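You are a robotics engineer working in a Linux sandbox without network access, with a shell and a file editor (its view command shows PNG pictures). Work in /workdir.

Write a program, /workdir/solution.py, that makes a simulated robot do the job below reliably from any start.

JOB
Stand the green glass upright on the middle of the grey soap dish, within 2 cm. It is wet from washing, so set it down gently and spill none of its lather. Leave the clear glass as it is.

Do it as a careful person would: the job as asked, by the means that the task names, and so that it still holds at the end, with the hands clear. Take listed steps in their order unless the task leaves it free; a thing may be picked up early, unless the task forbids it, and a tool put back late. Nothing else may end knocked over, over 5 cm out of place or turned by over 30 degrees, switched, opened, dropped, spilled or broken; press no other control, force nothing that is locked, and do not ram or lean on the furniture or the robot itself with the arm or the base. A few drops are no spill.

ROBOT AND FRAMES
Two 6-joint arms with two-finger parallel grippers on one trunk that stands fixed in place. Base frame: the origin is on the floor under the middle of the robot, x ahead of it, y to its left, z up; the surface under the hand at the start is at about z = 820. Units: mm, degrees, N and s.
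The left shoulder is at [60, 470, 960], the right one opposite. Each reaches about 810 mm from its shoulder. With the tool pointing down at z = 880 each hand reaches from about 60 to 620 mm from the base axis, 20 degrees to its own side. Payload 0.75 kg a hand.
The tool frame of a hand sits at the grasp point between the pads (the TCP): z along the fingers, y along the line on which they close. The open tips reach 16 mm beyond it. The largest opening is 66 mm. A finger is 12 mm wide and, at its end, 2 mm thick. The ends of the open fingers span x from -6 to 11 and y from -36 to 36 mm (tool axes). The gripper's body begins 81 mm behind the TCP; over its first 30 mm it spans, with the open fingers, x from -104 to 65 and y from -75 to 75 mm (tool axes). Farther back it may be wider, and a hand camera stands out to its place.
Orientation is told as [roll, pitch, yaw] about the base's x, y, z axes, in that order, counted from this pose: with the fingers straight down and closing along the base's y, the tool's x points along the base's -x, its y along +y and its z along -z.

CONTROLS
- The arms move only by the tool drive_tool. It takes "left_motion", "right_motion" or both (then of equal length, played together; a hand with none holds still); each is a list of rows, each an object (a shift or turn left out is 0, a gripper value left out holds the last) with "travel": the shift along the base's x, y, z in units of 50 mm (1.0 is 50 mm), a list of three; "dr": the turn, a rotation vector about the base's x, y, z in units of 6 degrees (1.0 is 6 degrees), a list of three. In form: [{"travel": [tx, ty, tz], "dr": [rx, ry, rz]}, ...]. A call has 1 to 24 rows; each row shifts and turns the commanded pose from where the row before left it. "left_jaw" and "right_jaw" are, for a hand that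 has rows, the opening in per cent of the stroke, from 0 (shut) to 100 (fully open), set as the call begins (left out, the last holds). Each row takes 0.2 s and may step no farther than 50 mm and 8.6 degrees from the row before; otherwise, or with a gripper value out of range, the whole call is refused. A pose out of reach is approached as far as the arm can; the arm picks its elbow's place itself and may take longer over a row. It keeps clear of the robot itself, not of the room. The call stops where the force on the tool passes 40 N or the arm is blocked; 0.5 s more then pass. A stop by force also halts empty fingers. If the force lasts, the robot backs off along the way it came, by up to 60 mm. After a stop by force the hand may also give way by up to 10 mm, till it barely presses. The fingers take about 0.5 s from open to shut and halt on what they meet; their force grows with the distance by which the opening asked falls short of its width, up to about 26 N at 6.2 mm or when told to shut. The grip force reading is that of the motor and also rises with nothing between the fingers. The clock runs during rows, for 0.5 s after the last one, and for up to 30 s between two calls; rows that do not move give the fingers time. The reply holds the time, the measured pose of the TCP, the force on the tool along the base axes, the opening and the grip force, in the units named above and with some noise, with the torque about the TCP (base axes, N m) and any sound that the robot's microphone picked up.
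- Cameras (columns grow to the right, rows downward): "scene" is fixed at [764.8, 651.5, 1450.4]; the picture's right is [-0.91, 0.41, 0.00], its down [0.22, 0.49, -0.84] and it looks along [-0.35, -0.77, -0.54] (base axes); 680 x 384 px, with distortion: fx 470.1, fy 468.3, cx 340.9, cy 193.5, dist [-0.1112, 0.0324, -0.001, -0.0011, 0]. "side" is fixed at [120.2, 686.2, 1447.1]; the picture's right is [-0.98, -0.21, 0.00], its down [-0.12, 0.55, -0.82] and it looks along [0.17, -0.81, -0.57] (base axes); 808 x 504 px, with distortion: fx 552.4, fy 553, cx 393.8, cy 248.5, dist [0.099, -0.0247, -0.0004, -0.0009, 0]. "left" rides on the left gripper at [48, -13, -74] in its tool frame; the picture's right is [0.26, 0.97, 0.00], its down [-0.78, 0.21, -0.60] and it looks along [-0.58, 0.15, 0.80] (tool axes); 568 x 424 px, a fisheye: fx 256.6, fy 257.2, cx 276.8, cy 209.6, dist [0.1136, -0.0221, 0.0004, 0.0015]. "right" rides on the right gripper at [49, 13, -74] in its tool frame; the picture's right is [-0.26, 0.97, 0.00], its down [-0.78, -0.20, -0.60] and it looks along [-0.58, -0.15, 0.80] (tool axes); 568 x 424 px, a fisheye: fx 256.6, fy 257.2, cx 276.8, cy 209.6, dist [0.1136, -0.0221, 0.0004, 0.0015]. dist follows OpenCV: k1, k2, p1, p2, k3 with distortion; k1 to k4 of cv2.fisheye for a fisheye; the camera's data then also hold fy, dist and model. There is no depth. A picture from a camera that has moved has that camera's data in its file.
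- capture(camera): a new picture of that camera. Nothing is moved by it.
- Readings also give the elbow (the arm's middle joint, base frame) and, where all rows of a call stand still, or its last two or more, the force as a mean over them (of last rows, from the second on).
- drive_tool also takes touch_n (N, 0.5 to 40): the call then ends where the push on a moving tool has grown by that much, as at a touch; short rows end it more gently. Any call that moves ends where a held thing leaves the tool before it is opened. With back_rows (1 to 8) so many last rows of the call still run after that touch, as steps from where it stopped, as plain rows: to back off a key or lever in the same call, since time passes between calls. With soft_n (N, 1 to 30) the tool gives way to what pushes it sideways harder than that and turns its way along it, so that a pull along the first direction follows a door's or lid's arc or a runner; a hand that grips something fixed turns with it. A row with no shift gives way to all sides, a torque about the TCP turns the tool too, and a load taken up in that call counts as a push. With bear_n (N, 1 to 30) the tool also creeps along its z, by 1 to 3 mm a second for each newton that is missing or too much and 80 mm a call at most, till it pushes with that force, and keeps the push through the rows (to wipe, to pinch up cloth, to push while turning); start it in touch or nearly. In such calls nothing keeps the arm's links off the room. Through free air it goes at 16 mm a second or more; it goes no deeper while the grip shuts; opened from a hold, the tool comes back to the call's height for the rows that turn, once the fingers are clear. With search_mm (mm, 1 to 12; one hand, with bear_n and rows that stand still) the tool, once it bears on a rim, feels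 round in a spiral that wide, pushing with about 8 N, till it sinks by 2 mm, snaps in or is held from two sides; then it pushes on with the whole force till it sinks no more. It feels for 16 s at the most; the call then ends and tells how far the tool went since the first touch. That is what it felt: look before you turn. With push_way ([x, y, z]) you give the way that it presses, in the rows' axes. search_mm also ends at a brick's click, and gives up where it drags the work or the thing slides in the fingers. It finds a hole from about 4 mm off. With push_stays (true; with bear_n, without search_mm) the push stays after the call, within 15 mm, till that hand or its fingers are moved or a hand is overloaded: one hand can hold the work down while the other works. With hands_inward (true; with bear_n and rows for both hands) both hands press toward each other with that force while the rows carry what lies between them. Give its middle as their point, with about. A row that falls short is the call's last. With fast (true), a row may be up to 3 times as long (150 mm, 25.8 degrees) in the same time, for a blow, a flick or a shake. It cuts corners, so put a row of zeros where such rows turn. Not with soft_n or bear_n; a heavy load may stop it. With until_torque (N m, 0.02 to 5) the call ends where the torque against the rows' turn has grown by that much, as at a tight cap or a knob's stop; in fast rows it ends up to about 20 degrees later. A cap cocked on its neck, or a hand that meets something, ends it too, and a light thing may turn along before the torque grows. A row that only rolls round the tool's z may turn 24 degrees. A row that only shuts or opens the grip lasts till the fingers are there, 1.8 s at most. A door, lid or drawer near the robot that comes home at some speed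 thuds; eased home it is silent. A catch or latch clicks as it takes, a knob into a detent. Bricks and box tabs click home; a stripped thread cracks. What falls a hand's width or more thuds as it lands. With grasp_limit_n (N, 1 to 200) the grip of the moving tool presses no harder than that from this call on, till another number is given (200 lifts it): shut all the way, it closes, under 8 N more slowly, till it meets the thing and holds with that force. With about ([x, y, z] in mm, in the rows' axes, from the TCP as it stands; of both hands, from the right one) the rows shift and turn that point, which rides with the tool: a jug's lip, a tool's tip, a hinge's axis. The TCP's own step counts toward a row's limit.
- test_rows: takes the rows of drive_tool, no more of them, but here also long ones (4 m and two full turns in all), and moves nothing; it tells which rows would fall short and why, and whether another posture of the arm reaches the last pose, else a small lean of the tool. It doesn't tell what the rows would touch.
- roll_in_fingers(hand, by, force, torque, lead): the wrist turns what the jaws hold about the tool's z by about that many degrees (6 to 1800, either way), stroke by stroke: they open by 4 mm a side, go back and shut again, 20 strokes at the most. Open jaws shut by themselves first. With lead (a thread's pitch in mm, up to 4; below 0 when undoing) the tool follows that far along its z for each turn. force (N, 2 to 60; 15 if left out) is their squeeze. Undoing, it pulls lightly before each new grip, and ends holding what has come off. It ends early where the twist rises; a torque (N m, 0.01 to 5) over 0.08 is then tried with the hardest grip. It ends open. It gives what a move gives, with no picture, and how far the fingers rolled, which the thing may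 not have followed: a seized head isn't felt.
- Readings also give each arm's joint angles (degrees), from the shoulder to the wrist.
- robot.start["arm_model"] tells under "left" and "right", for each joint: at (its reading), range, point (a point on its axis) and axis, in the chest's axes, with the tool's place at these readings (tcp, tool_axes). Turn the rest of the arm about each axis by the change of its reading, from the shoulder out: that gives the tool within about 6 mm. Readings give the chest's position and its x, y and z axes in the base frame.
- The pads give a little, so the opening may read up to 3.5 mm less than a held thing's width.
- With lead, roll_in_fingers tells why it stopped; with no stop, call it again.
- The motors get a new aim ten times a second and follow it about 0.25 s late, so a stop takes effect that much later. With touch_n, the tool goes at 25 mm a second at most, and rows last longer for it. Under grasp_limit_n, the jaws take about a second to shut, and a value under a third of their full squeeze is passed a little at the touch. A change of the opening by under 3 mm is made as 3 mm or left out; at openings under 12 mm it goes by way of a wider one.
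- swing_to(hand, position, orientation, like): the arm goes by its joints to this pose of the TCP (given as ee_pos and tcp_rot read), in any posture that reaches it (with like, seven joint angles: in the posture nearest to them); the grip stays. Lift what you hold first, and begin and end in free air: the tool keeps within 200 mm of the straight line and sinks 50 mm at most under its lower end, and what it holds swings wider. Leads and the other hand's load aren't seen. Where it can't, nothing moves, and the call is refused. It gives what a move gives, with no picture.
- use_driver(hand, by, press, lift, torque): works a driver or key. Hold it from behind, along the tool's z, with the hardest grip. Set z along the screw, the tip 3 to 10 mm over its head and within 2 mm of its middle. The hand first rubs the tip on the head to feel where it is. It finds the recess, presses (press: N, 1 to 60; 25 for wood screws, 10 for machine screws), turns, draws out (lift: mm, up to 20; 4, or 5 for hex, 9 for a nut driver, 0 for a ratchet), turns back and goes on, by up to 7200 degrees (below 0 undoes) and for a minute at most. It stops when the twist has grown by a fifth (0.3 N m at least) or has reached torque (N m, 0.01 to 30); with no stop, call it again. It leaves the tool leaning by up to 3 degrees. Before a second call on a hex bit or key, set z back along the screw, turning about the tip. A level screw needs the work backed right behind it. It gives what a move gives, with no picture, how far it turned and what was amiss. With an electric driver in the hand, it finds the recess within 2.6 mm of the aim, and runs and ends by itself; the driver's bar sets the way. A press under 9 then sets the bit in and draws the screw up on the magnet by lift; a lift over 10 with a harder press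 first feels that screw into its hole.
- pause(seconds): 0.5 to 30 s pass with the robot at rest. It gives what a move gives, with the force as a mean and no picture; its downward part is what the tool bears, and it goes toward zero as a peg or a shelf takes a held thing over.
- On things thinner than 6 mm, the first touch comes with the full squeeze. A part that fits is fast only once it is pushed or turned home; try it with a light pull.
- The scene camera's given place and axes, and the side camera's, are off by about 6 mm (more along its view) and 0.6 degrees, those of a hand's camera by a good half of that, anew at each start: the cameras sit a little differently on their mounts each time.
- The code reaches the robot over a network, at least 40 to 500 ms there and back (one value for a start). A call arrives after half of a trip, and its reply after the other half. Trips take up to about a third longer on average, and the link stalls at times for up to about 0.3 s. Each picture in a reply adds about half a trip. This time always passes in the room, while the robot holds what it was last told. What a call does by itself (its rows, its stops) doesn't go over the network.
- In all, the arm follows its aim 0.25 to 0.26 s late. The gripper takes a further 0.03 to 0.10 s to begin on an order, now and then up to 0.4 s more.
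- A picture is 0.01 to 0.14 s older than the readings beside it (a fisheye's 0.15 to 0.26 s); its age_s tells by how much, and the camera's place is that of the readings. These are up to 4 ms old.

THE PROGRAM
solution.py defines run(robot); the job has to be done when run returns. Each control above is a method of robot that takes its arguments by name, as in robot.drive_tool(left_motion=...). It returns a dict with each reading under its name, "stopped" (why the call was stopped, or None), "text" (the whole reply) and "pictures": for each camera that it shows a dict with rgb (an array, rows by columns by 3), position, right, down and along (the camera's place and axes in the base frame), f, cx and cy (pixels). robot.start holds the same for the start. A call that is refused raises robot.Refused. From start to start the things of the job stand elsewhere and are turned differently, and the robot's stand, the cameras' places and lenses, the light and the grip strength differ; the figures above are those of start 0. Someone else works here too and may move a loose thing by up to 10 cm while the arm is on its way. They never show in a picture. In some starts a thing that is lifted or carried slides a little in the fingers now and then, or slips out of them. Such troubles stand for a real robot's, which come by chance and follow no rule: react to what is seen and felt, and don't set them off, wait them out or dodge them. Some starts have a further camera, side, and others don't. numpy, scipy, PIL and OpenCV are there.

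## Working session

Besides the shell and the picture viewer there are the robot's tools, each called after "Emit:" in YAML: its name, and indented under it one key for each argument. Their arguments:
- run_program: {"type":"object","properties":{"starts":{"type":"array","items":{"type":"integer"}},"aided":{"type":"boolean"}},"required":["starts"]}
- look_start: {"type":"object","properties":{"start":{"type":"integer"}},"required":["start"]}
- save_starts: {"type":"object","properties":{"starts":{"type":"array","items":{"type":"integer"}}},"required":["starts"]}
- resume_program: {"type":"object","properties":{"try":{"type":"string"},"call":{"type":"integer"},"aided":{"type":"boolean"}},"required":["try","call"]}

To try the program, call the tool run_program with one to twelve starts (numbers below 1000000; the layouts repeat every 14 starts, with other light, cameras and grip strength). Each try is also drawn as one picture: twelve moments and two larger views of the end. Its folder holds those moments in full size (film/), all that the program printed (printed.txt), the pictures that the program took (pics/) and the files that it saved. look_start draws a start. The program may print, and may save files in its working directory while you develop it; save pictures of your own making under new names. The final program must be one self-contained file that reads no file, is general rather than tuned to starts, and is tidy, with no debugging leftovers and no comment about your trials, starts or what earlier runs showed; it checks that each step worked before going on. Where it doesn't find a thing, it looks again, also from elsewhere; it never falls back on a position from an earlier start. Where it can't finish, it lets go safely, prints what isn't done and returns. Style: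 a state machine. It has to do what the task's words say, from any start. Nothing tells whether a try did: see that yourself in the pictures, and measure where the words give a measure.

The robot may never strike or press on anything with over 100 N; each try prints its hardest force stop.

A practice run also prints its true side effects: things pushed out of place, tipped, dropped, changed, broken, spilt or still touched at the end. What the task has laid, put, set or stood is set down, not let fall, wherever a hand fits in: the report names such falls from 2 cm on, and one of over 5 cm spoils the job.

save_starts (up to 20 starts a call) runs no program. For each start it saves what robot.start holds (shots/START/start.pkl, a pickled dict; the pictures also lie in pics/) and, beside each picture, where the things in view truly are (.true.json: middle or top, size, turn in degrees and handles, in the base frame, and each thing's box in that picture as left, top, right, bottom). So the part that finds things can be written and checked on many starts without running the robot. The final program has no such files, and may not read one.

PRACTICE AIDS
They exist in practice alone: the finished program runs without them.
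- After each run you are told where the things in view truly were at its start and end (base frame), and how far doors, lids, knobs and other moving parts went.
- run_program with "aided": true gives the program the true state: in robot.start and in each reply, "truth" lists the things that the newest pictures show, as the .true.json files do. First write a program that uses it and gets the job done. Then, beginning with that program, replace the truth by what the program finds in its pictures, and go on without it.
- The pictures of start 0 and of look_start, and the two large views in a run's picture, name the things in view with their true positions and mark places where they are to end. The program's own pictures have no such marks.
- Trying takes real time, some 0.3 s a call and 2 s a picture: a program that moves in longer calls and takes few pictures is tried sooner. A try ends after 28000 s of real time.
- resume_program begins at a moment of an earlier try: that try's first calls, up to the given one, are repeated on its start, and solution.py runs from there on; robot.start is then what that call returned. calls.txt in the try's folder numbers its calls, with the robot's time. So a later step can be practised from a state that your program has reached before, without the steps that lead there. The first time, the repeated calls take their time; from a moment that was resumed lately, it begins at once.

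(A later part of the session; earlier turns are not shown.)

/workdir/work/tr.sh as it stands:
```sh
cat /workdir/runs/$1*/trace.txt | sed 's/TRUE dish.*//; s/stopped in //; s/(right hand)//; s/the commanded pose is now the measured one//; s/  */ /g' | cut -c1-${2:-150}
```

```bash
cd /workdir/work; sh tr.sh 018_start6 130 | sed '/APPROACH left/,$d'; echo; sh tr.sh 018_start13 130 | sed '/APPROACH left/,$d' | grep -v -e PLAN -e APPROACH -e HOVER -e STRADDLE; sh tr.sh 018_start9 130 | sed -n '/GRIP left/,$p'
```

```text
 0.0 SURVEY
 0.0 PLAN
 3.8 APPROACH right [ 309.2 -173.3 1060.7] w 66.1 tilt 40 elbow 83
 11.1 cap 4 right TRUE glass [786.0, -393.0, 857.0] tilt 0 
 11.1 glass q0.83 mid [ 784.9 -392.3 843.4] axis [ 2. -2.4] d [ 0.3 0.1 -13.7]
 11.1 HOVER right [ 706.3 -388.4 938.4] w 36.1 tilt 40 elbow 64
 13.3 cap 7 right TRUE glass [786.0, -393.0, 857.0] tilt 0 
 13.3 glass q0.84 mid [ 786.2 -392.9 844.7] axis [ 2.2 -2.4] d [ 1.3 -0.6 1.3]
 13.3 STRADDLE right [ 729.4 -378.1 914.9] w 36.1 tilt 40 elbow 58
 16.2 cap 10 right TRUE glass [786.0, -393.0, 857.0] tilt 0 
 16.2 glass q0.77 mid [ 787. -394.7 848.3] axis [ 4.6 -2.3] d [ 2.5 -1.8 3.4]
 17.9 cap 13 right TRUE glass [786.0, -393.0, 857.0] tilt 0 
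 17.9 glass q0.72 mid [ 786.1 -393.8 849.2] axis [ 4.9 -4.2] d [-0.7 -0.3 0.9]
 17.9 GRIP right [ 768.5 -366.8 877.4] w 36.1 tilt 40 elbow 37
 20.7 LIFT right [ 771.1 -366.6 880.4] w 8.7 tilt 40 elbow 37
 20.7 held [-2.4 37.5 -1.3] [ 34.8 21.4 -40.2]
 22.3 cap 17 right TRUE glass [787.0, -394.0, 864.0] tilt 1 
 22.3 glass q0.78 mid [ 789.3 -395.2 853.3] axis [ 3. -3.4] d [ 0.4 -1.6 -4.1]
 22.3 ALIGN right [ 770.2 -366. 886.1] w 8.7 tilt 40 elbow 35
 22.3 goal [ 706.7 -404.9 812. ] held [-5.7 37.8 1.7] [ 34.7 19.2 -41.4] off [-86.5 -6.5 -4. ]
 24.2 STOP 19 row 3 : the force on the tool passed its limit at 40 N (the readings are from after the stop); 
 25.5 STOP 20 row 3 : the force on the tool passed its limit at 40 N (the readings are from after the stop); 
 26.6 STOP 21 row 3 : the force on the tool passed its limit at 40 N (the readings are from after the stop); 
 31.9 LOWER right [ 684.9 -374.2 898. ] w 8.7 tilt 40 elbow 76
 31.9 goal [ 706.7 -404.9 812. ] held [-5.7 37.8 1.7] [ 34.7 19.2 -41.4] off [ -1.2 1.7 -15.9]
 38.5 RELEASE right [ 686.1 -370.2 880.8] w 8.4 tilt 40 elbow 78
 38.5 off [ 2.4 2.3 -1.3]
 43.3 PLAN right [ 631.6 -394.2 953.9] w 36.4 tilt 40 elbow 90
 43.3 APPROACH right [ 631.6 -394.2 953.9] w 36.4 tilt 15 elbow 90
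 45.8 cap 35 right TRUE glass [705.0, -400.0, 857.0] tilt 0 
 45.8 glass q0.88 mid [ 699.8 -399.1 848.6] axis [ 2.5 -1.9] d [-6. 1.2 0.5]
 45.8 PLAN right [ 651. -398.1 946.4] w 36.4 tilt 15 elbow 54
 45.8 APPROACH right [ 651. -398.1 946.4] w 36.4 tilt 10 elbow 54
 47.7 cap 38 right TRUE glass [705.0, -400.0, 857.0] tilt 0 
 47.7 glass q0.89 mid [ 699.2 -399.5 848.3] axis [ 2.4 -1.8] d [-0.7 -0.4 -0.3]
 47.7 HOVER right [ 646.6 -399.3 950.2] w 36.4 tilt 10 elbow 50
 49.8 cap 41 right TRUE glass [705.0, -400.0, 857.0] tilt 0 
 49.8 glass q0.87 mid [ 701. -401.1 848.3] axis [ 2.5 -1.7] d [ 1.9 -1.5 -0.1]
 49.8 STRADDLE right [ 653.8 -397.2 918. ] w 36.4 tilt 10 elbow 52
 52.8 cap 44 right TRUE glass [705.0, -400.0, 857.0] tilt 0 
 52.8 glass q0.85 mid [ 704.3 -403.1 849.2] axis [ 2.8 -1.6] d [ 3.5 -1.9 0.9]
 54.5 cap 47 right TRUE glass [705.0, -400.0, 857.0] tilt 0 
 54.5 glass q0.86 mid [ 704.3 -402.7 849.7] axis [ 2.7 -1.3] d [-0. 0.6 0.6]
 54.5 GRIP right [ 672.7 -394.1 863.3] w 36.4 tilt 10 elbow 47
 57.7 LIFT right [ 674.1 -394. 864.5] w 3.1 tilt 10 elbow 47
 57.7 held [ 3.9 38.9 -16.5] [ 9.3 14.3 -54.7]
 60.4 cap 51 right TRUE glass [711.0, -399.0, 905.0] tilt 9 
 60.4 glass q0.70 mid [ 708.2 -399.9 900.1] axis [-5.5 -4.2] d [-4.5 1.8 6.1]
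 60.4 CARRY right [ 675.5 -395.6 907.4] w 3.1 tilt 10 elbow 38
 66.7 cap 54 right TRUE glass [366.0, -40.0, 907.0] tilt 4 
 66.7 glass q0.61 mid [363.7 -54. 908.3] axis [4.6 3.9] d [-0. -0.1 3.2]
 66.7 ALIGN right [340.9 -71.5 915.6] w 3.1 tilt 10 elbow 84
 66.7 goal [370. -40. 820.] held [ 5.6 35.5 -26.6] [ 6. 11.8 -55.8] off [ 4. 12. -53.4]
 68.7 LOWER right [343.7 -57.9 904.9] w 3.1 tilt 10 elbow 87
 68.7 goal [370. -40. 820.] held [ 5.6 35.5 -26.6] [ 6. 11.8 -55.8] off [ 1.2 -1.6 -42.7]
 75.9 RELEASE right [346.9 -61. 864.5] w 3.1 tilt 10 elbow 91
 75.9 off [ 2. -1.5 2.3]
 80.7 PLAN right [343. -77.5 956.9] w 36.1 tilt 10 elbow 87

 0.0 SURVEY
 11.4 cap 4 right TRUE glass [761.0, -395.0, 857.0] tilt 0 
 11.4 glass q0.86 mid [ 762.5 -396.8 857.2] axis [-1.5 -0.6] d [-6.6 -3.2 0.2]
 13.7 cap 7 right TRUE glass [761.0, -395.0, 857.0] tilt 0 
 13.7 glass q0.87 mid [ 761.9 -396.8 856.8] axis [-1.4 -0.8] d [-0.5 -0.1 -0.3]
 17.0 cap 10 right TRUE glass [761.0, -395.0, 857.0] tilt 0 
 17.0 glass q0.91 mid [ 760.9 -396.7 857.1] axis [-1.1 -1.1] d [-0.8 -0.1 0.3]
 19.0 GRIP right [ 739.1 -369.7 882.9] w 36.0 tilt 35 elbow 48
 21.4 LIFT right [ 739.8 -369.4 884.4] w 7.0 tilt 35 elbow 47
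 21.4 held [-0.5 36.6 -4.3] [ 30.5 14.4 -46.3]
 23.0 cap 15 right TRUE glass [766.0, -396.0, 869.0] tilt 4 
 23.0 glass q0.87 mid [ 767.6 -398.6 868.4] axis [-7. 4.4] d [ 1.8 1.6 -0.5]
 23.0 ALIGN right [ 739.9 -369.6 894.5] w 7.0 tilt 35 elbow 45
 23.0 goal [ 706.5 -403. 820.1] held [ 1.2 36.5 -2.5] [ 30.4 5.9 -48.2] off [-58.7 -5.3 -6.8]
 26.9 LOWER right [ 682.9 -376.1 902.9] w 7.0 tilt 35 elbow 66
 26.9 goal [ 706.5 -403. 820.1] held [ 1.2 36.5 -2.5] [ 30.4 5.9 -48.2] off [ -1.8 1.2 -15.2]
 34.4 RELEASE right [ 680.7 -374.8 885.5] w 7.0 tilt 35 elbow 69
 34.4 off [-0.4 0.1 -2.2]
 41.7 cap 28 right TRUE glass [705.0, -398.0, 857.0] tilt 0 
 41.7 glass q0.86 mid [ 706.2 -398. 856.3] axis [-1.8 -0.6] d [0.5 3.2 1.1]
 44.3 cap 31 right TRUE glass [705.0, -398.0, 857.0] tilt 0 
 44.3 glass q0.88 mid [ 705.9 -398. 856.2] axis [-1.6 -0.5] d [-0.2 -0. -0.1]
 47.4 cap 34 right TRUE glass [705.0, -398.0, 857.0] tilt 0 
 47.4 glass q0.90 mid [ 705. -398.5 856. ] axis [-1.3 -0.3] d [-0.6 -0.3 -0.3]
 47.4 GRIP right [ 675.2 -383.7 872.1] w 35.7 tilt 15 elbow 52
 50.6 LIFT right [ 675.7 -383.4 872.7] w 5.6 tilt 15 elbow 51
 50.6 held [ 2.8 36.4 -14.4] [ 13.7 10.8 -54.6]
 53.2 cap 38 right TRUE glass [708.0, -398.0, 892.0] tilt 2 
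 53.2 glass q0.82 mid [ 708.7 -399.5 890.4] axis [-3. 0.9] d [ 2.5 -0. -0.1]
 53.2 CARRY right [ 675. -383.8 907.1] w 5.6 tilt 15 elbow 46
 59.9 cap 41 right TRUE glass [379.0, -1.0, 908.0] tilt 2 
 59.9 glass q0.86 mid [378.7 0.3 907.4] axis [-1.6 -2.3] d [-0.2 -0.2 0.5]
 59.9 ALIGN right [345.6 -15.2 923.6] w 5.6 tilt 15 elbow 80
 59.9 goal [380. 0. 820.] held [ 3.8 38.4 -14.1] [ 13.3 8.7 -55. ] off [ 0.9 -0. -50.4]
 62.2 LOWER right [346.4 -14. 914.3] w 5.6 tilt 15 elbow 80
 62.2 goal [380. 0. 820.] held [ 3.8 38.4 -14.1] [ 13.3 8.7 -55. ] off [ 0.2 -1.2 -41.2]
 71.6 RELEASE right [348.3 -14. 872.7] w 5.6 tilt 15 elbow 83
 71.6 off [ 1.7 1.2 -0.4]
 90.3 GRIP left [371. 14.5 869.8] w 36.1 tilt 0 elbow 73
 93.1 LIFT left [370.6 15.1 869.7] w 3.4 tilt 0 elbow 73
 93.1 held [ 1.3 -37.7 -15.9] [ 2.3 -9.7 -56.4]
 95.7 cap 68 left TRUE glass [393.0, -8.0, 898.0] tilt 1 
 95.7 glass q0.77 mid [387.2 -11.4 899.5] axis [-0.3 -0.2] d [-1. 1.1 3.5]
 95.7 CARRY left [370. 16. 911.1] w 3.4 tilt 0 elbow 69
 95.7 SIGHT left [370. 16. 911.1] w 3.4 tilt 0 elbow 69
 99.7 cap 71 left TRUE glass [507.0, 149.0, 896.0] tilt 1 
 99.7 glass q0.77 mid [505.6 143.5 894.4] axis [-3.8 -0.2] d [ 2.5 -1.7 -2.7]
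 99.7 dish [428.2 213. 837.2] share 0.59
 99.7 CARRY left [476.3 165.7 907.9] w 3.4 tilt 0 elbow 82
 99.7 SIGHT left [476.3 165.7 907.9] w 3.4 tilt 0 elbow 82
 101.8 cap 75 left TRUE glass [510.0, 146.0, 901.0] tilt 0 
 101.8 glass q0.77 mid [509. 140.4 899.9] axis [-3. -0.1] d [ 0.2 -0.1 -0.2]
 101.8 dish [428.8 213. 837.1] share 0.57
 101.8 ALIGN left [479.3 162.2 913.9] w 3.4 tilt 0 elbow 80
 101.8 goal [428.8 213. 829. ] held [ 1.5 -39.5 -16.1] [ 1.9 -9.5 -56.5] off [-78.6 72.4 -33.9]
 107.3 LOWER left [401. 235. 912.6] w 3.4 tilt 0 elbow 108
 107.3 goal [428.8 213. 829. ] held [ 1.5 -39.5 -16.1] [ 1.9 -9.5 -56.5] off [ -0.3 -0.3 -32.5]
 115.8 RELEASE left [402.2 234.3 878.9] w 3.4 tilt 0 elbow 111
 115.8 off [ 1.5 -0.4 -1.2]
 120.8 VERIFY left [390.3 240.7 972.5] w 36.5 tilt 0 elbow 106
 122.6 cap 92 left TRUE glass [436.0, 218.0, 867.0] tilt 0 
 122.6 glass q0.78 mid [443.9 212.9 865.5] axis [-4.1 -0.6] d [10.7 -1. 0.3]
 122.6 dish [433.5 208.9 838.2] share 0.50
 122.6 FINISH left [ 367.3 243.2 1048.5] w 65.7 tilt 0 elbow 98
 126.4 END
```

```bash
cd /workdir; cat work/core.py
```

```text
"""Stand the green glass upright on the middle of the grey soap dish.

The glass is wider than the jaws, so a hand pinches its wall at the rim. Where
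one arm can't reach both the glass and the dish, the glass is set down on the
counter between the arms and the other hand takes it on from there.
Lengths are in mm, angles in degrees, places in the base frame.
"""
from collections import Counter, namedtuple
from enum import Enum, auto

import cv2
import numpy as np
from scipy import ndimage, optimize
from scipy.spatial.transform import Rotation

UP = np.array([0.0, 0.0, 1.0])

# The things
COUNTER = 820.0
GLASS_HEIGHT, RIM_RADIUS = 75.0, 42.5
LATHER_RADIUS, LATHER_DEPTH = 28.5, 62.0     # the white disc in the glass, below the rim
DISH_HALF, DISH_CORNER = np.array([62.5, 45.0]), 22.0
DISH_HEIGHT, DISH_FLOOR = 24.0, 9.0

# The robot
JOINTS = [0, 1, 3, 4, 5, 6]                  # of the seven that are read, those that turn
JOINT_PLAY = np.array([0.2, 1.25, 0.45, 0.2, 0.3, 0.2])   # lag that friction causes
MOST_BIAS = 3.0                              # steady lag of a joint, from its load
HAND_LENGTH = 200.0                          # from the wrist to the TCP
EASY_REACH, FULL_REACH = 575.0, 602.0        # from the shoulder to the wrist
ROW_TIME, MOST_ROWS = 0.2, 24
TOOL_DOWN = np.diag([-1.0, 1.0, -1.0])
FINGERTIP = np.array([[12.5, 12.9, -5.8], [9.0, -0.2, 16.8], [-1.1, -0.5, 16.2], [-11.4, 2.4, -11.8]])
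TIP_CORNER, TIP_WIDTH = np.array([-6.0, 0.0, 16.0]), 17.0
FINGER_TAPER = 15.0                          # of the finger's edge behind that corner

# The handling
LEAN = 12.0                                  # of the tool, to lie along the flared wall
CARRY_TILT, MOST_TILT = 25, 55               # of a pinch to carry with, and of one to draw the glass nearer
LONGEST_CHORD = 48.0
NEAR = 650.0                                 # from the shoulder; a far glass is drawn in to this
GRIP_FORCE, TOUCH_FORCE = 15.0, 6.0
JAW_OPEN, EMPTY = 55, 0.8                    # per cent; mm
LOOK_BACK, HOVER_BACK = 90.0, 56.0           # along the tool, from the pinch
CARRY_HEIGHT, DRAW_HEIGHT = 42.0, 15.0       # of the glass's foot over the counter
SIGHT_DISTANCE = 105.0                       # short of the dish, where the load doesn't hide it
CENTRED, TOLERANCE = 13.0, 20.0

Glass = namedtuple("Glass", "rim axis")      # middle of the rim, and the upward axis


# ---------------------------------------------------------------- geometry

def unit(v):
    return v / (np.linalg.norm(v, axis=-1, keepdims=True) + 1e-9)


def turn(vector):
    return Rotation.from_rotvec(vector, degrees=True).as_matrix()


def turn_vector(matrix):
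    return Rotation.from_matrix(matrix).as_rotvec(degrees=True)


def turn_between(a, b):
    """The rotation vector that takes direction a to direction b."""
    return unit(np.cross(a, b)) * np.degrees(np.arccos(np.clip(a @ b, -1, 1)))


def heading(angle):
    a = np.radians(angle)
    return np.stack([np.cos(a), np.sin(a), np.zeros_like(a)], -1)


def flat_distance(a, b):
    return np.linalg.norm(np.asarray(a)[..., :2] - np.asarray(b)[..., :2], axis=-1)


def at_height(point, z):
    point = np.array(point, float)
    point[..., 2] = z
    return point


def plane_axes(normal):
    a = unit(np.cross([0.0, 1.0, 0.0], normal))
    return np.array([a, np.cross(normal, a)])


def spokes(normal, count):
    return heading(np.arange(count) * 360 / count)[:, :2] @ plane_axes(normal)


def grid(xs, ys, z):
    x, y = np.meshgrid(xs, ys, indexing="ij")
    return np.stack([x, y, np.full(x.shape, float(z))], -1)


def dish_outline(count, yaw):
    """Evenly spaced points of the dish's outline about its middle, and their outward normals."""
    angle = np.arange(721) / 2 + 0.25
    normal = heading(angle)[:, :2]
    point = np.sign(normal) * (DISH_HALF - DISH_CORNER) + DISH_CORNER * normal
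    length = np.r_[0, np.cumsum(np.linalg.norm(np.diff(point, axis=0), axis=1))]
    even = (np.arange(count) + 0.5) * length[-1] / count
    point = np.stack([np.interp(even, length, point[:, 0]), np.interp(even, length, point[:, 1]), 0 * even], -1)
    return point @ turn(UP * yaw).T, heading(np.interp(even, length, angle) + yaw)


# ---------------------------------------------------------------- pictures

class View:
    """A picture and its camera. Colour maps are logarithmic, so that light and shade matter little."""

    def __init__(self, picture):
        self.rgb = np.asarray(picture["rgb"], np.float32)
        self.eye = np.array(picture["position"], float)
        self.axes = np.array([picture[k] for k in ("right", "down", "along")], float)
        self.focal = np.array([picture["f"], picture.get("fy", picture["f"])])
        self.middle = np.array([picture["cx"], picture["cy"]])
        self.dist = list(picture.get("dist", [])) + [0.0] * 5
        self.fisheye = picture.get("model") == "fisheye"
        self.hidden = np.zeros(self.rgb.shape[:2], np.uint8)

    def project(self, points):
        x, y, z = np.moveaxis((points - self.eye) @ self.axes.T, -1, 0)
        k = self.dist
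        if self.fisheye:
            r = np.hypot(x, y) + 1e-9
            angle = np.arctan2(r, z)
            scale = angle * np.polyval([k[3], k[2], k[1], k[0], 1], angle ** 2) / r
            u, v, valid = x * scale, y * scale, angle < 1.4
        else:
            a, b = x / np.maximum(z, 1), y / np.maximum(z, 1)
            r2 = a * a + b * b
            scale = np.polyval([k[4], k[1], k[0], 1], r2)
            u = a * scale + 2 * k[2] * a * b + k[3] * (r2 + 2 * a * a)
            v = b * scale + k[2] * (r2 + 2 * b * b) + 2 * k[3] * a * b
            valid = r2 < 1.5
        return np.where(valid[..., None], np.stack([u, v], -1) * self.focal + self.middle, -9.0)

    @staticmethod
    def read(image, pixels):
        return ndimage.map_coordinates(image, [pixels[..., 1], pixels[..., 0]], order=1, cval=np.nan)

    def sample(self, image, points):
        """The image's values at these points; NaN outside the picture and where it is hidden."""
        return self.read(np.where(self.hidden, np.nan, image), self.project(points))

    def hide(self, points, margin):
        """Leave out what lies behind the convex hull of these points."""
        pixels = self.project(points)
        hull = cv2.convexHull(np.int32(pixels[(pixels != -9.0).all(-1)]))
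        if hull is not None:
            cv2.fillConvexPoly(self.hidden, hull, 1)
            cv2.polylines(self.hidden, [hull], True, 1, 2 * margin)

    def hide_glass(self, glass):
        ring = spokes(glass.axis, 24)
        self.hide(np.r_[glass.rim + ring * RIM_RADIUS, glass.rim - glass.axis * GLASS_HEIGHT + ring * 30], 3)

    def channels(self, blur):
        return np.moveaxis(cv2.GaussianBlur(self.rgb, (0, 0), blur) + 5, -1, 0)

    def brightness(self, weights=(0.4, 0.4, 0.2)):
        return np.log(np.tensordot(weights, self.channels(0.8), 1))

    def greenness(self):
        r, g, b = self.channels(1.0)
        return np.log(g / np.maximum(r, b))

    def yellowness(self):
        r, g, b = self.channels(1.2)
        return np.log((r + g) / 2 / b)

    def purpleness(self):
        r, g, b = self.channels(1.5)
        return np.log(np.minimum(r, b) / g)


def steepest(profiles, offsets):
    """For each profile, where it rises most over eight samples, and by how much."""
    rise = np.nan_to_num(profiles[:, 8:] - profiles[:, :-8])
    best = rise.argmax(1)
    inner = (best > 0) & (best < rise.shape[1] - 1)
    return offsets[4:-4][best], rise.max(1) * inner


def camera_shift(view, origin, axes, width):
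    """How far a hand's camera sits from its given place (tool axes), told by the open fingertips."""
    sides = np.repeat([-1.0, 1.0], 18)[:, None]
    steps = np.repeat(np.diff(FINGERTIP, axis=0), 6, 0)
    edge = np.repeat(FINGERTIP[:-1], 6, 0) + steps * np.tile(np.linspace(0.15, 0.85, 6), 3)[:, None]
    mirror = np.c_[np.ones(36), sides, np.ones(36)]
    edge = np.tile(edge + [0, width / 2, 0], (2, 1)) * mirror

    def pixels(shift):
        return view.project(origin + (edge - shift) @ axes.T)

    along = unit(pixels(-unit(np.tile(steps, (2, 1))) * mirror) - pixels(0))
    outward = along[:, ::-1] * [-1, 1] * sides
    light = np.log(view.channels(0.8).max(0))
    trials = np.mgrid[-10:11, -8:9, -12:13].reshape(3, -1).T.astype(float)
    at = pixels(trials[:, None])
    contrast = np.nan_to_num(view.read(light, at + 2.5 * outward) - view.read(light, at - 2.5 * outward))
    fit = np.clip(contrast / 0.5, 0, 1).mean(1)
    if fit.max() < 0.6:
        return np.zeros(3)
    first = trials[fit.argmax()]
    offsets = np.arange(-4, 4.1, 0.25)
    where, _ = steepest(view.read(np.exp(light), pixels(first)[:, None] + outward[:, None] * offsets[:, None]), offsets)
    found = pixels(first) + outward * where[:, None]
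    return optimize.least_squares(lambda s: np.r_[((pixels(s) - found) * outward).sum(1), 0.1 * s],
                                  first, loss="soft_l1", f_scale=0.7).x


def glass_scores(view, places):
    """How well the picture shows a dark green tumbler standing on each of these places (up to 1)."""
    green = np.clip((view.greenness() - 0.04) / 0.12, 0, 1)
    away = unit((places - view.eye) * [1, 1, 0])[..., None, :]
    across = np.cross(away, UP)

    def rings(*specs):
        parts = [(z, r, heading(np.array(angles, float))) for z, r, angles in specs]
        return np.concatenate([places[..., None, :] + z * UP + r * (h[:, :1] * away + h[:, 1:2] * across)
                               for z, r, h in parts], -2)

    def mean(image, points):
        return np.nan_to_num(view.sample(image, points)).mean(-1)

    inside = rings((70, 34, range(0, 360, 45)), (45, 31, range(22, 360, 45)), (15, 27, range(90, 271, 45)))
    around = rings((82, 56, range(-90, 91, 30)), (40, 52, (-90, 90)), (0, 46, range(90, 271, 30)))
    light = np.exp(view.brightness((0, 1, 0)))
    darker = np.clip((1 - mean(light, inside) / (mean(light, around) + 1e-6)) / 0.25, 0.3, 1)
    return (mean(green, inside) - mean(green, around)) * darker


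def dish_scores(view, places, step):
    """How well the picture shows the grey dish on each place of a grid (up to 1), and at which yaw."""
    tops = at_height(places, COUNTER + DISH_HEIGHT)
    pad = int(90 / step)
    yellow = np.pad(view.sample(view.yellowness(), tops), pad, constant_values=np.nan)
    rows, cols = places.shape[:2]

    def shifted(offset):
        i, j = np.round(offset[:2] / step).astype(int) + pad
        return yellow[i:i + rows, j:j + cols]

    yaws, scores = np.arange(0, 180, 15), []
    for yaw in yaws:
        outline, outward = dish_outline(24, yaw)
        core = np.fmax.reduce([shifted(p / 2) for p in outline[::4]]) - 0.05
        contrast = [shifted(p + 14 * n) - np.fmax(shifted(p - 8 * n), core) for p, n in zip(outline, outward)]
        scores.append(np.nan_to_num(np.clip(np.array(contrast) / 0.15, -0.5, 1)).mean(0))
    purple = ndimage.uniform_filter(np.nan_to_num(view.sample(view.purpleness(), tops)), int(60 / step))
    return np.max(scores, 0) * np.clip((0.2 - purple) / 0.1, 0.3, 1), yaws[np.argmax(scores, 0)]


def bare_counter(view, places):
    """For each place, the share of a patch round it that shows nothing but the beige counter."""
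    patches = places[:, None] + np.concatenate([spokes(UP, 12) * r for r in (15, 38, 60)])
    yellow = view.sample(view.yellowness(), patches)
    if np.isnan(yellow).all():
        return np.zeros(len(places))
    usual = np.nanpercentile(yellow, 65)
    return (np.abs(yellow - usual) < 0.1).mean(1) * (usual > 0.1)


def visible_mean(values):
    """The mean over the first axis of what isn't NaN, lowered where less than half is there."""
    return np.nansum(values, 0) / np.maximum(np.isfinite(values).sum(0), len(values) / 2)


def best_circle(view, image, centre, normal, radius, reach, green=None):
    """The circle in this plane, within reach, whose outside is most clearly brighter: (score, middle)."""
    half = int(reach + radius + 4)
    span = np.arange(-half, half + 1.0)
    plane = centre + grid(span, span, 0)[..., :2] @ plane_axes(normal)
    light = view.sample(image, plane)

    def shifted(values, offset):
        i, j = half + np.round(offset).astype(int)
        return values[i - reach:i + reach + 1, j - reach:j + reach + 1]

    ring = spokes(UP, 60)[:, :2]
    contrast = np.array([shifted(light, d * (radius + 1.5)) - shifted(light, d * (radius - 1.2)) for d in ring])
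    score = visible_mean(np.clip(contrast / 0.4, -0.25, 1))
    if green is not None:
        green = view.sample(green, plane)
        share = visible_mean(np.array([shifted(green, d * (radius - inset)) for d in ring[::3] for inset in (6, 14)]))
        score = score * np.clip(share / 0.25, 0, 1)
    i, j = np.unravel_index(score.argmax(), score.shape)
    return score[i, j], plane[half - reach + i, half - reach + j]


def edge_points(view, image, outline, outward, window, least):
    """Points near an outline at which the image rises outward, and which of them are clear."""
    offsets = np.linspace(-1.5, 1.5, 25) * window
    where, rise = steepest(view.sample(image, outline[:, None] + outward[:, None] * offsets[:, None]), offsets)
    return outline + outward * where[:, None], rise > least


def onto_plane(view, points, centre, normal):
    rays = points - view.eye
    return view.eye + rays * ((centre - view.eye) @ normal / (rays @ normal))[:, None] - centre


def refine_glass(view, first):
    """Fit a glass to the edges of its rim and lather: (how much of the rim shows as a dark band, glass)."""
    light, shade = view.brightness(), -view.brightness((0.3, 0, 0.7))

    def circle_edge(image, centre, normal, radius, window):
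        ring = spokes(normal, 90)
        points, clear = edge_points(view, image, centre + ring * radius, ring, window, 0.13)
        return points[clear]

    def off_circle(points, centre, normal, radius):
        return np.linalg.norm(onto_plane(view, points, centre, normal), axis=1) - radius

    def glass_of(x):
        return Glass(x[:3], unit(first.axis + np.radians(x[3:]) @ plane_axes(first.axis)))

    def misfit(x):
        rim, axis = glass_of(x)
        return np.r_[off_circle(rim_edge, rim, axis, RIM_RADIUS), 0.06 * x[3:], 0.02 * (rim - first.rim),
                     0.4 * off_circle(lather_edge, rim - axis * LATHER_DEPTH, axis, LATHER_RADIUS)]

    x, lather_edge = np.r_[first.rim, 0, 0], np.zeros((0, 3))
    for window in (2.5, 2, 1.5):
        rim, axis = glass_of(x)
        rim_edge = circle_edge(light, rim, axis, RIM_RADIUS, window)
        if window == 2:
            score, lather = best_circle(view, shade, rim - axis * LATHER_DEPTH, axis, LATHER_RADIUS, 9)
            if score > 0.35:
                lather_edge = circle_edge(shade, lather, axis, LATHER_RADIUS, 2.5)
        x = optimize.least_squares(misfit, x, loss="cauchy", f_scale=0.5).x
    glass = glass_of(x)
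    outside, band, inside = (view.sample(light, glass.rim + spokes(glass.axis, 90) * (RIM_RADIUS + step))
< truncated lines 341-651 >
...    self.for_dish = False    # whether that is the dish
        self.nudge = None        # from a glass that stands off the dish's middle to that middle
        self.trouble = None

    def run(self):
        state = State.SURVEY
        while state is not State.END:
            self.visits[state] += 1
            if self.visits[state] > self.MOST_VISITS and not self.visits[State.GIVE_UP]:
                state = self.fail(f"the step {state.name} failed again and again")
                continue
            try:
                state = getattr(self, state.name.lower())()
            except (Stopped, self.robot.Refused) as reason:
                print(f"{state.name} was stopped: {reason}")
                state = State.END if state in (State.GIVE_UP, State.FINISH) else State.RECOVER

    def fail(self, trouble):
        self.trouble = trouble
        return State.GIVE_UP

    # ---- finding

    def views(self):
        """Pictures of all cameras, each with how far off (mm) it may put things on the counter."""
        names = self.robot.start["pictures"]
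        if self.visits[State.SURVEY] == 1 and self.arm is None:
            pictures = names
        else:
            pictures = {name: self.robot.capture(camera=name)["pictures"][name] for name in names}
        hands = {arm.name: arm for arm in self.arms}
        return [(hands[name].view(picture), 36) if name in hands else (View(picture), 12)
                for name, picture in pictures.items()]

    def locate(self, views, scorer, last, least):
        """The place within reach on which the cameras agree best, or None if it scores too little."""
        step = 6.0
        places = grid(np.arange(120, 900, step), np.arange(-760, 760, step), COUNTER)
        total = np.zeros(places.shape[:2])
        for view, error in views:
            score = np.maximum(scorer(view, places, step), 0) ** 2
            total += 0.8 * ndimage.maximum_filter(score, 2 * int(error / step) + 1) + 0.2 * score
        total *= np.min([flat_distance(places, arm.shoulder) for arm in self.arms], 0) < 800
        if last is not None:
            total *= np.where(flat_distance(places, last) < 170, 1, 0.5)
        best = np.unravel_index(ndimage.gaussian_filter(total, 1).argmax(), total.shape)
        return places[best] if total[best] >= least else None

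    def locate_dish(self, views):
        place = self.locate(views, lambda *args: dish_scores(*args)[0], self.dish, 0.5)
        if place is not None:
            self.dish = place + UP * DISH_HEIGHT
        return place is not None

    def survey(self):
        views = self.views()
        last = None if self.glass is None else self.glass.rim
        place = self.locate(views, lambda view, places, _: glass_scores(view, places), last, 0.3)
        if not self.locate_dish(views) and self.dish is None or place is None:
            return State.SEARCH
        self.glass, self.nudge = Glass(place + UP * GLASS_HEIGHT, UP), None
        if self.spots is None:
            places = grid(np.arange(320, 500, 10), np.arange(-40, 41, 10), COUNTER).reshape(-1, 3)
            places = places[np.max([flat_distance(places, arm.shoulder) for arm in self.arms], 0) < 625]
            self.spots = places, np.max([bare_counter(view, places) for view, _ in views], 0)
        return State.PLAN

    def search(self):
        """Move the hands, so that their cameras see other parts and the arms hide other parts."""
        stands = [(300, 300, 1080), (470, 260, 1100), (280, 140, 1080), (400, 420, 1130)]
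        if self.visits[State.SEARCH] > 2 * len(stands):
            return self.fail("the green glass or the soap dish can't be found")
        x, y, z = stands[(self.visits[State.SEARCH] - 1) % len(stands)]
        for arm in self.arms:
            arm.travel(np.array([x, y * arm.side, z], float), TOOL_DOWN, 100)
        return State.SURVEY

    def park(self, arm):
        pos = np.array([300.0, 310.0 * arm.side, 1060.0])
        if np.linalg.norm(pos - arm.pos) > 40:
            arm.travel(pos, TOOL_DOWN, 100)

    # ---- taking the glass

    def reaches_dish(self, arm, tilt):
        """Whether the arm, with this pinch, reaches both the dish and the place to sight it from."""
        rim = at_height(self.dish, COUNTER + CARRY_HEIGHT + GLASS_HEIGHT)
        return arm.stretch(*pinch_pose(arm, rim, tilt)) < EASY_REACH - 30

    def plan(self):
        """Choose the arm and its pinch, and take the other arm out of the way."""
        tilts = {arm: least_tilt(arm, self.glass.rim) for arm in self.arms}
        self.arm = min(self.arms, key=lambda arm: (max(tilts[arm], CARRY_TILT), not self.reaches_dish(arm, tilts[arm]),
                                                   flat_distance(self.glass.rim, arm.shoulder)))
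        self.tilt = tilts[self.arm]
        for arm in self.arms:
            if arm is not self.arm:
                self.park(arm)
        return State.APPROACH

    def approach(self):
        """Look into the glass from near by."""
        arm = self.arm
        pos, rot = pinch_pose(arm, self.glass.rim, self.tilt)
        arm.travel(pos - rot[:, 2] * LOOK_BACK, rot, JAW_OPEN)
        view = arm.look()
        guess = Glass(self.glass.rim, UP)
        seen = fit_glass(view, guess, 35) or fit_glass(view, guess, 120)
        if seen is None or seen.axis[2] < np.cos(np.radians(35)):
            return State.SEARCH if self.visits[State.APPROACH] % 2 == 0 else State.SURVEY
        moved = flat_distance(seen.rim, self.glass.rim)
        self.glass = seen
        if moved > 30:
            self.nudge = None
        if moved > 30 or moved > 4 and least_tilt(arm, seen.rim) != self.tilt:
            return State.PLAN
        if arm.stretch(*pinch_pose(arm, seen.rim, self.tilt)) > FULL_REACH + 15:
            return self.fail("it is out of reach")
        return State.HOVER

    def hover(self):
        """Bring the fingertips to just over the rim, and see that the glass is still there."""
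        arm = self.arm
        pos, rot = pinch_pose(arm, self.glass.rim, self.tilt)
        arm.move(pos - rot[:, 2] * HOVER_BACK, rot, 50)
        seen = fit_glass(arm.look(), self.glass, 25)
        if seen is None or flat_distance(seen.rim, self.glass.rim) > 12:
            return State.APPROACH
        self.glass = seen
        return State.STRADDLE

    def straddle(self):
        """Slide the open fingers down over the wall and centre them on it."""
        arm = self.arm
        pos, rot = pinch_pose(arm, self.glass.rim, self.tilt)
        arm.move(pos, rot, 40)
        for _ in range(3):
            seen = fit_glass(arm.look(), self.glass, 25)
            if seen is None:
                break
            self.glass = seen
            pos, rot = pinch_pose(arm, seen.rim, self.tilt)
            miss = np.linalg.norm(pos - arm.pos)
            if abs((pos - arm.pos) @ rot[:, 1]) > 15:
                break
            arm.settle(pos, rot, 25)
            if miss < 6:
                return State.GRIP
        arm.withdraw(LOOK_BACK)
        return State.APPROACH

    def grip(self):
        arm = self.arm
        self.pick = arm.rot
        self.held = Glass(arm.rot.T @ (self.glass.rim - arm.pos), arm.rot.T @ self.glass.axis)
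        arm.set_jaw(0, 8, grasp_limit_n=GRIP_FORCE)
        if EMPTY < arm.width < 16:
            return State.LIFT
        self.goal, self.for_dish = None, False
        return State.RELEASE

    def load(self):
        """Where the held glass is now."""
        return Glass(self.arm.pos + self.arm.rot @ self.held.rim, self.arm.rot @ self.held.axis)

    def check_load(self, view):
        """Measure how the glass sits in the hand. Tells whether it was seen there."""
        arm = self.arm
        seen = fit_glass(view, self.load(), 14, swing=arm.rot[:, 1])
        if seen is not None:
            self.held = Glass(arm.rot.T @ (seen.rim - arm.pos), arm.rot.T @ seen.axis)
        return seen is not None

    def load_pose(self, foot):
        """The tool's pose at which the held glass stands upright with its foot here."""
        arm = self.arm
        error = turn_between(self.pick @ self.held.axis, self.glass.axis)
        size = np.linalg.norm(error)
        rot = turn(unit(error) * np.clip(size - 1.5, 0, 15)) @ self.pick
        rot = turn(UP * (arm.bearing(foot) - arm.bearing(self.glass.rim))) @ rot
        tilted = turn(turn_between(self.glass.axis, UP))
        axis = rot @ self.pick.T @ tilted @ self.pick @ self.held.axis
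        return foot + axis * GLASS_HEIGHT - rot @ self.held.rim, rot

    def lift(self):
        """Lift the glass and see how it hangs. A shallow or slipping hold only serves to set it down near by."""
        arm = self.arm
        foot = self.glass.rim - UP * GLASS_HEIGHT
        shallow = self.tilt > CARRY_TILT
        self.level = foot[2] + DRAW_HEIGHT if shallow else max(COUNTER + CARRY_HEIGHT, foot[2] + 25)
        before = self.held
        arm.move(arm.pos + UP * (self.level - foot[2]), arm.rot, 30)
        if arm.width < EMPTY:
            return State.RECOVER
        seen = self.check_load(arm.look())
        slid = np.linalg.norm(self.held.rim - before.rim) > 16
        swung = np.linalg.norm(turn_between(self.held.axis, before.axis)) > 14
        if shallow or (not seen or slid or swung) and self.visits[State.LIFT] < 7:
            self.goal = foot - heading(arm.bearing(foot)) * max(flat_distance(foot, arm.shoulder) - NEAR, 0)
            self.for_dish = False
            return State.ALIGN
        return State.CARRY

    # ---- bringing it over

    def free_spot(self):
        """A bare place on the counter that both hands reach, well away from the dish."""
        places, bare = self.spots
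        room = np.minimum(flat_distance(places, self.dish), 205)
        return places[np.argmax(100 * bare + room - 0.1 * flat_distance(places, places.mean(0)))]

    def carry_to(self, place):
        self.arm.move(*self.load_pose(at_height(place, self.level)), 90 if self.tilt <= CARRY_TILT else 35)
        if self.arm.width < EMPTY:
            raise Stopped("the hand is empty")

    def carry(self):
        self.for_dish = self.reaches_dish(self.arm, self.tilt)
        if self.for_dish and self.nudge is not None:
            self.goal = at_height(self.glass.rim + self.nudge, COUNTER + DISH_FLOOR)
            return State.ALIGN
        if self.for_dish:
            return State.SIGHT
        self.goal = self.free_spot()
        self.carry_to(self.goal)
        self.check_load(self.arm.look())
        return State.ALIGN

    def sight(self):
        """Stop short of the dish, and measure it and the held glass in one picture."""
        arm = self.arm
        x, y, _ = unit(self.load_pose(self.dish)[1].T * [1, 1, 0])
        self.carry_to(self.dish - y * arm.side * SIGHT_DISTANCE + x * 15)
        view = arm.look()
        self.check_load(view)
        view.hide_glass(self.load())
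        found = fit_dish(view, self.dish, 130)
        if found is None:
            if self.visits[State.SIGHT] % 3 and self.locate_dish(self.views()):
                return State.CARRY
            self.goal, self.for_dish = self.free_spot(), False
            return State.ALIGN
        moved = flat_distance(found[0], self.dish)
        self.dish = found[0]
        if moved > 40 or found[1] < 0.6 and moved > 8:
            return State.CARRY
        self.goal = at_height(self.dish, COUNTER + DISH_FLOOR)
        return State.ALIGN

    def align(self):
        self.carry_to(self.goal)
        self.arm.settle(*self.load_pose(at_height(self.goal, self.level)), 30)
        return State.LOWER

    def lower(self):
        """Ease the glass down until it stands."""
        arm = self.arm
        pos, rot = self.load_pose(self.goal)
        arm.move(pos + UP * min(18, self.level - self.goal[2] - 7), rot, 25)
        landed = arm.feel_down(45)
        if not landed or arm.pos[2] - pos[2] > 13 and self.visits[State.LOWER] < 6:
            arm.move(pos + UP * (self.level - self.goal[2]), rot, 30)
            self.nudge = None
            self.locate_dish(self.views())
            return State.CARRY
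        return State.RELEASE

    def release(self):
        arm = self.arm
        self.glass = Glass(arm.pos + arm.rot @ self.held.rim, UP)
        arm.set_jaw(0, 2)
        arm.set_jaw(JAW_OPEN, 3)
        self.held = self.nudge = None
        arm.withdraw(LOOK_BACK)
        return State.VERIFY if self.for_dish else State.PLAN

    def verify(self):
        """From higher up, measure the standing glass against the dish."""
        arm = self.arm
        pos, rot = pinch_pose(arm, self.glass.rim, 0)
        for aside in (-10, 35):
            arm.travel(pos - rot[:, 2] * 170 - rot[:, 0] * aside, rot, 100)
            view = arm.look()
            seen = fit_glass(view, self.glass, 60)
            if seen is not None:
                view.hide_glass(seen)
                found = fit_dish(view, seen.rim, 130)
                if found is not None:
                    break
        else:
            return State.SEARCH
        self.glass, self.dish = seen, found[0]
        nudge = self.dish - (seen.rim - seen.axis * (GLASS_HEIGHT + DISH_FLOOR - DISH_HEIGHT))
        off, tilt = np.linalg.norm(nudge[:2]), np.linalg.norm(turn_between(seen.axis, UP))
        if tilt < 12 and off < (CENTRED if self.visits[State.VERIFY] < 4 else TOLERANCE - 3):
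            print(f"The green glass stands on the soap dish, {off:.0f} mm from its middle.")
            return State.FINISH
        self.nudge = nudge * [1, 1, 0] if off < 40 else None
        return State.PLAN

    # ---- ending, and trouble

    def recover(self):
        """After a stopped move: go on if the glass is still held, else get clear and look anew."""
        arm = self.arm
        if arm is None:
            return State.SEARCH
        if self.held is not None:
            arm.set_jaw(0, 2)
            if arm.width >= EMPTY:
                self.check_load(arm.look())
                return State.CARRY
            self.glass = Glass(at_height(arm.pos + arm.rot @ self.held.rim, COUNTER + GLASS_HEIGHT), UP)
            self.held = self.nudge = None
            arm.withdraw(60)
            return State.PLAN
        if arm.pos[2] < COUNTER + 130:
            arm.withdraw(60)
        return State.SURVEY

    def give_up(self):
        print(f"Not done: the green glass isn't known to stand on the soap dish, as {self.trouble}.")
        if self.held is not None:
            self.goal, self.for_dish = self.free_spot(), False
            self.align()
            pos, rot = self.load_pose(self.goal)
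            self.arm.move(pos + UP * 16, rot, 25)
            self.arm.feel_down(45)
            self.release()
        return State.FINISH

    def finish(self):
        for arm in self.arms:
            if arm.pos[2] < COUNTER + 130:
                arm.withdraw(LOOK_BACK)
            self.park(arm)
        return State.END


def run(robot):
    Job(robot).run()
```

```bash
cd /workdir; cat work/build.sh work/dev.py work/tr.sh; ls; ls runs 2>/dev/null | tail -30
```

```text
cd /workdir; cat work/core.py work/dev.py > solution.py; python -c "import solution"


# ---- development trace
import pickle
class _Proxy:
    def __init__(s, robot): s.r=robot; s.start=robot.start; s.Refused=robot.Refused; s.log=[]; s.t=0; s.truth={}; s.out=open('trace.txt','w')
    def note(s,*a): print('%6.1f'%s.t,*a,file=s.out,flush=True)
    def __getattr__(s,name):
        def call(**kw):
            r=getattr(s.r,name)(**kw); s.log.append((name,kw,r)); s.t=r.get('time_s',s.t)
            if name=='capture':
                o=''
                for t in r.get('truth',[]):
                    if t['name']=='glass' and t['size'][2]==75: o+=f" TRUE glass {t['centre']} tilt {t['tilt']}"
                    if t['name']=='soap dish': o+=f" TRUE dish {t['centre']}"
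                s.note('  cap',len(s.log),kw['camera'],o)
            elif r.get('stopped'): s.note('  STOP',len(s.log),r['stopped'])
            return r
        return call
def run(robot):
    P=_Proxy(robot); np.set_printoptions(precision=1,suppress=True); G=globals()
    def wrap(name):
        f=getattr(Job,name)
        def g(self):
            a=self.arm; P.note(name.upper(),*((a.name,a.pos,'w',a.width,'tilt',self.tilt,'elbow %.0f'%a.joints[2]) if a else ()))
            if name in('align','lower'): P.note('   goal',self.goal,'held',self.held.rim,np.degrees(self.held.axis),'off',self.load_pose(self.goal)[0]-a.pos)
            if name=='release' and self.goal is not None: P.note('   off',a.pos-self.load_pose(self.goal)[0])
            if name=='lift': P.note('   held',self.held.rim,np.degrees(self.held.axis))
            return f(self)
        setattr(Job,name,g)
    if not G.get('_w'):
        for s in State:
            if s is not State.END: wrap(s.name.lower())
    fg,fd,rg=fit_glass,fit_dish,refine_glass; Q=[0]
    def g0(*a):
        r=rg(*a); Q.append(r[0]); return r
    G['refine_glass']=g0
    def g1(view,guess,reach,swing=None):
        Q[:]=[0]; r=fg(view,guess,reach,swing); P.log.append(('fit_glass',(view.eye,np.packbits(view.hidden),tuple(guess),reach),r and tuple(r)))
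        P.note('   glass q%.2f'%max(Q),*(('mid',r.rim-38*r.axis,'axis',np.degrees(r.axis[:2]),'d',r.rim-guess.rim) if r else ('NONE',))); return r
    def g2(view,guess,reach):
        r=fd(view,guess,reach); P.log.append(('fit_dish',(view.eye,np.packbits(view.hidden),guess,reach),r))
        P.note('   dish',*((r[0],'share %.2f'%r[1]) if r else ('NONE',))); return r
    G['fit_glass'],G['fit_dish']=g1,g2
    try: Job(P).run()
    finally:
        P.note('END'); pickle.dump((robot.start,P.log),open('log.pkl','wb')); G['fit_glass'],G['fit_dish'],G['refine_glass']=fg,fd,rg
cat /workdir/runs/$1*/trace.txt | sed 's/TRUE dish.*//; s/stopped in //; s/(right hand)//; s/the commanded pose is now the measured one//; s/  */ /g' | cut -c1-${2:-150}
pics
runs
shots
solution.py
start0
work
002_start1
003_start1
004_start1
005_start1
006_start12
006_start5
007_start12
007_start5
007_start8
008_start12
009_start12
010_start12
010_start5
011_start1
011_start12
014_start1
015_start1
015_start3
015_start6
015_start7
016_start13
016_start20
016_start34
016_start9
017_start1
017_start13
018_start13
018_start6
018_start7
018_start9
```

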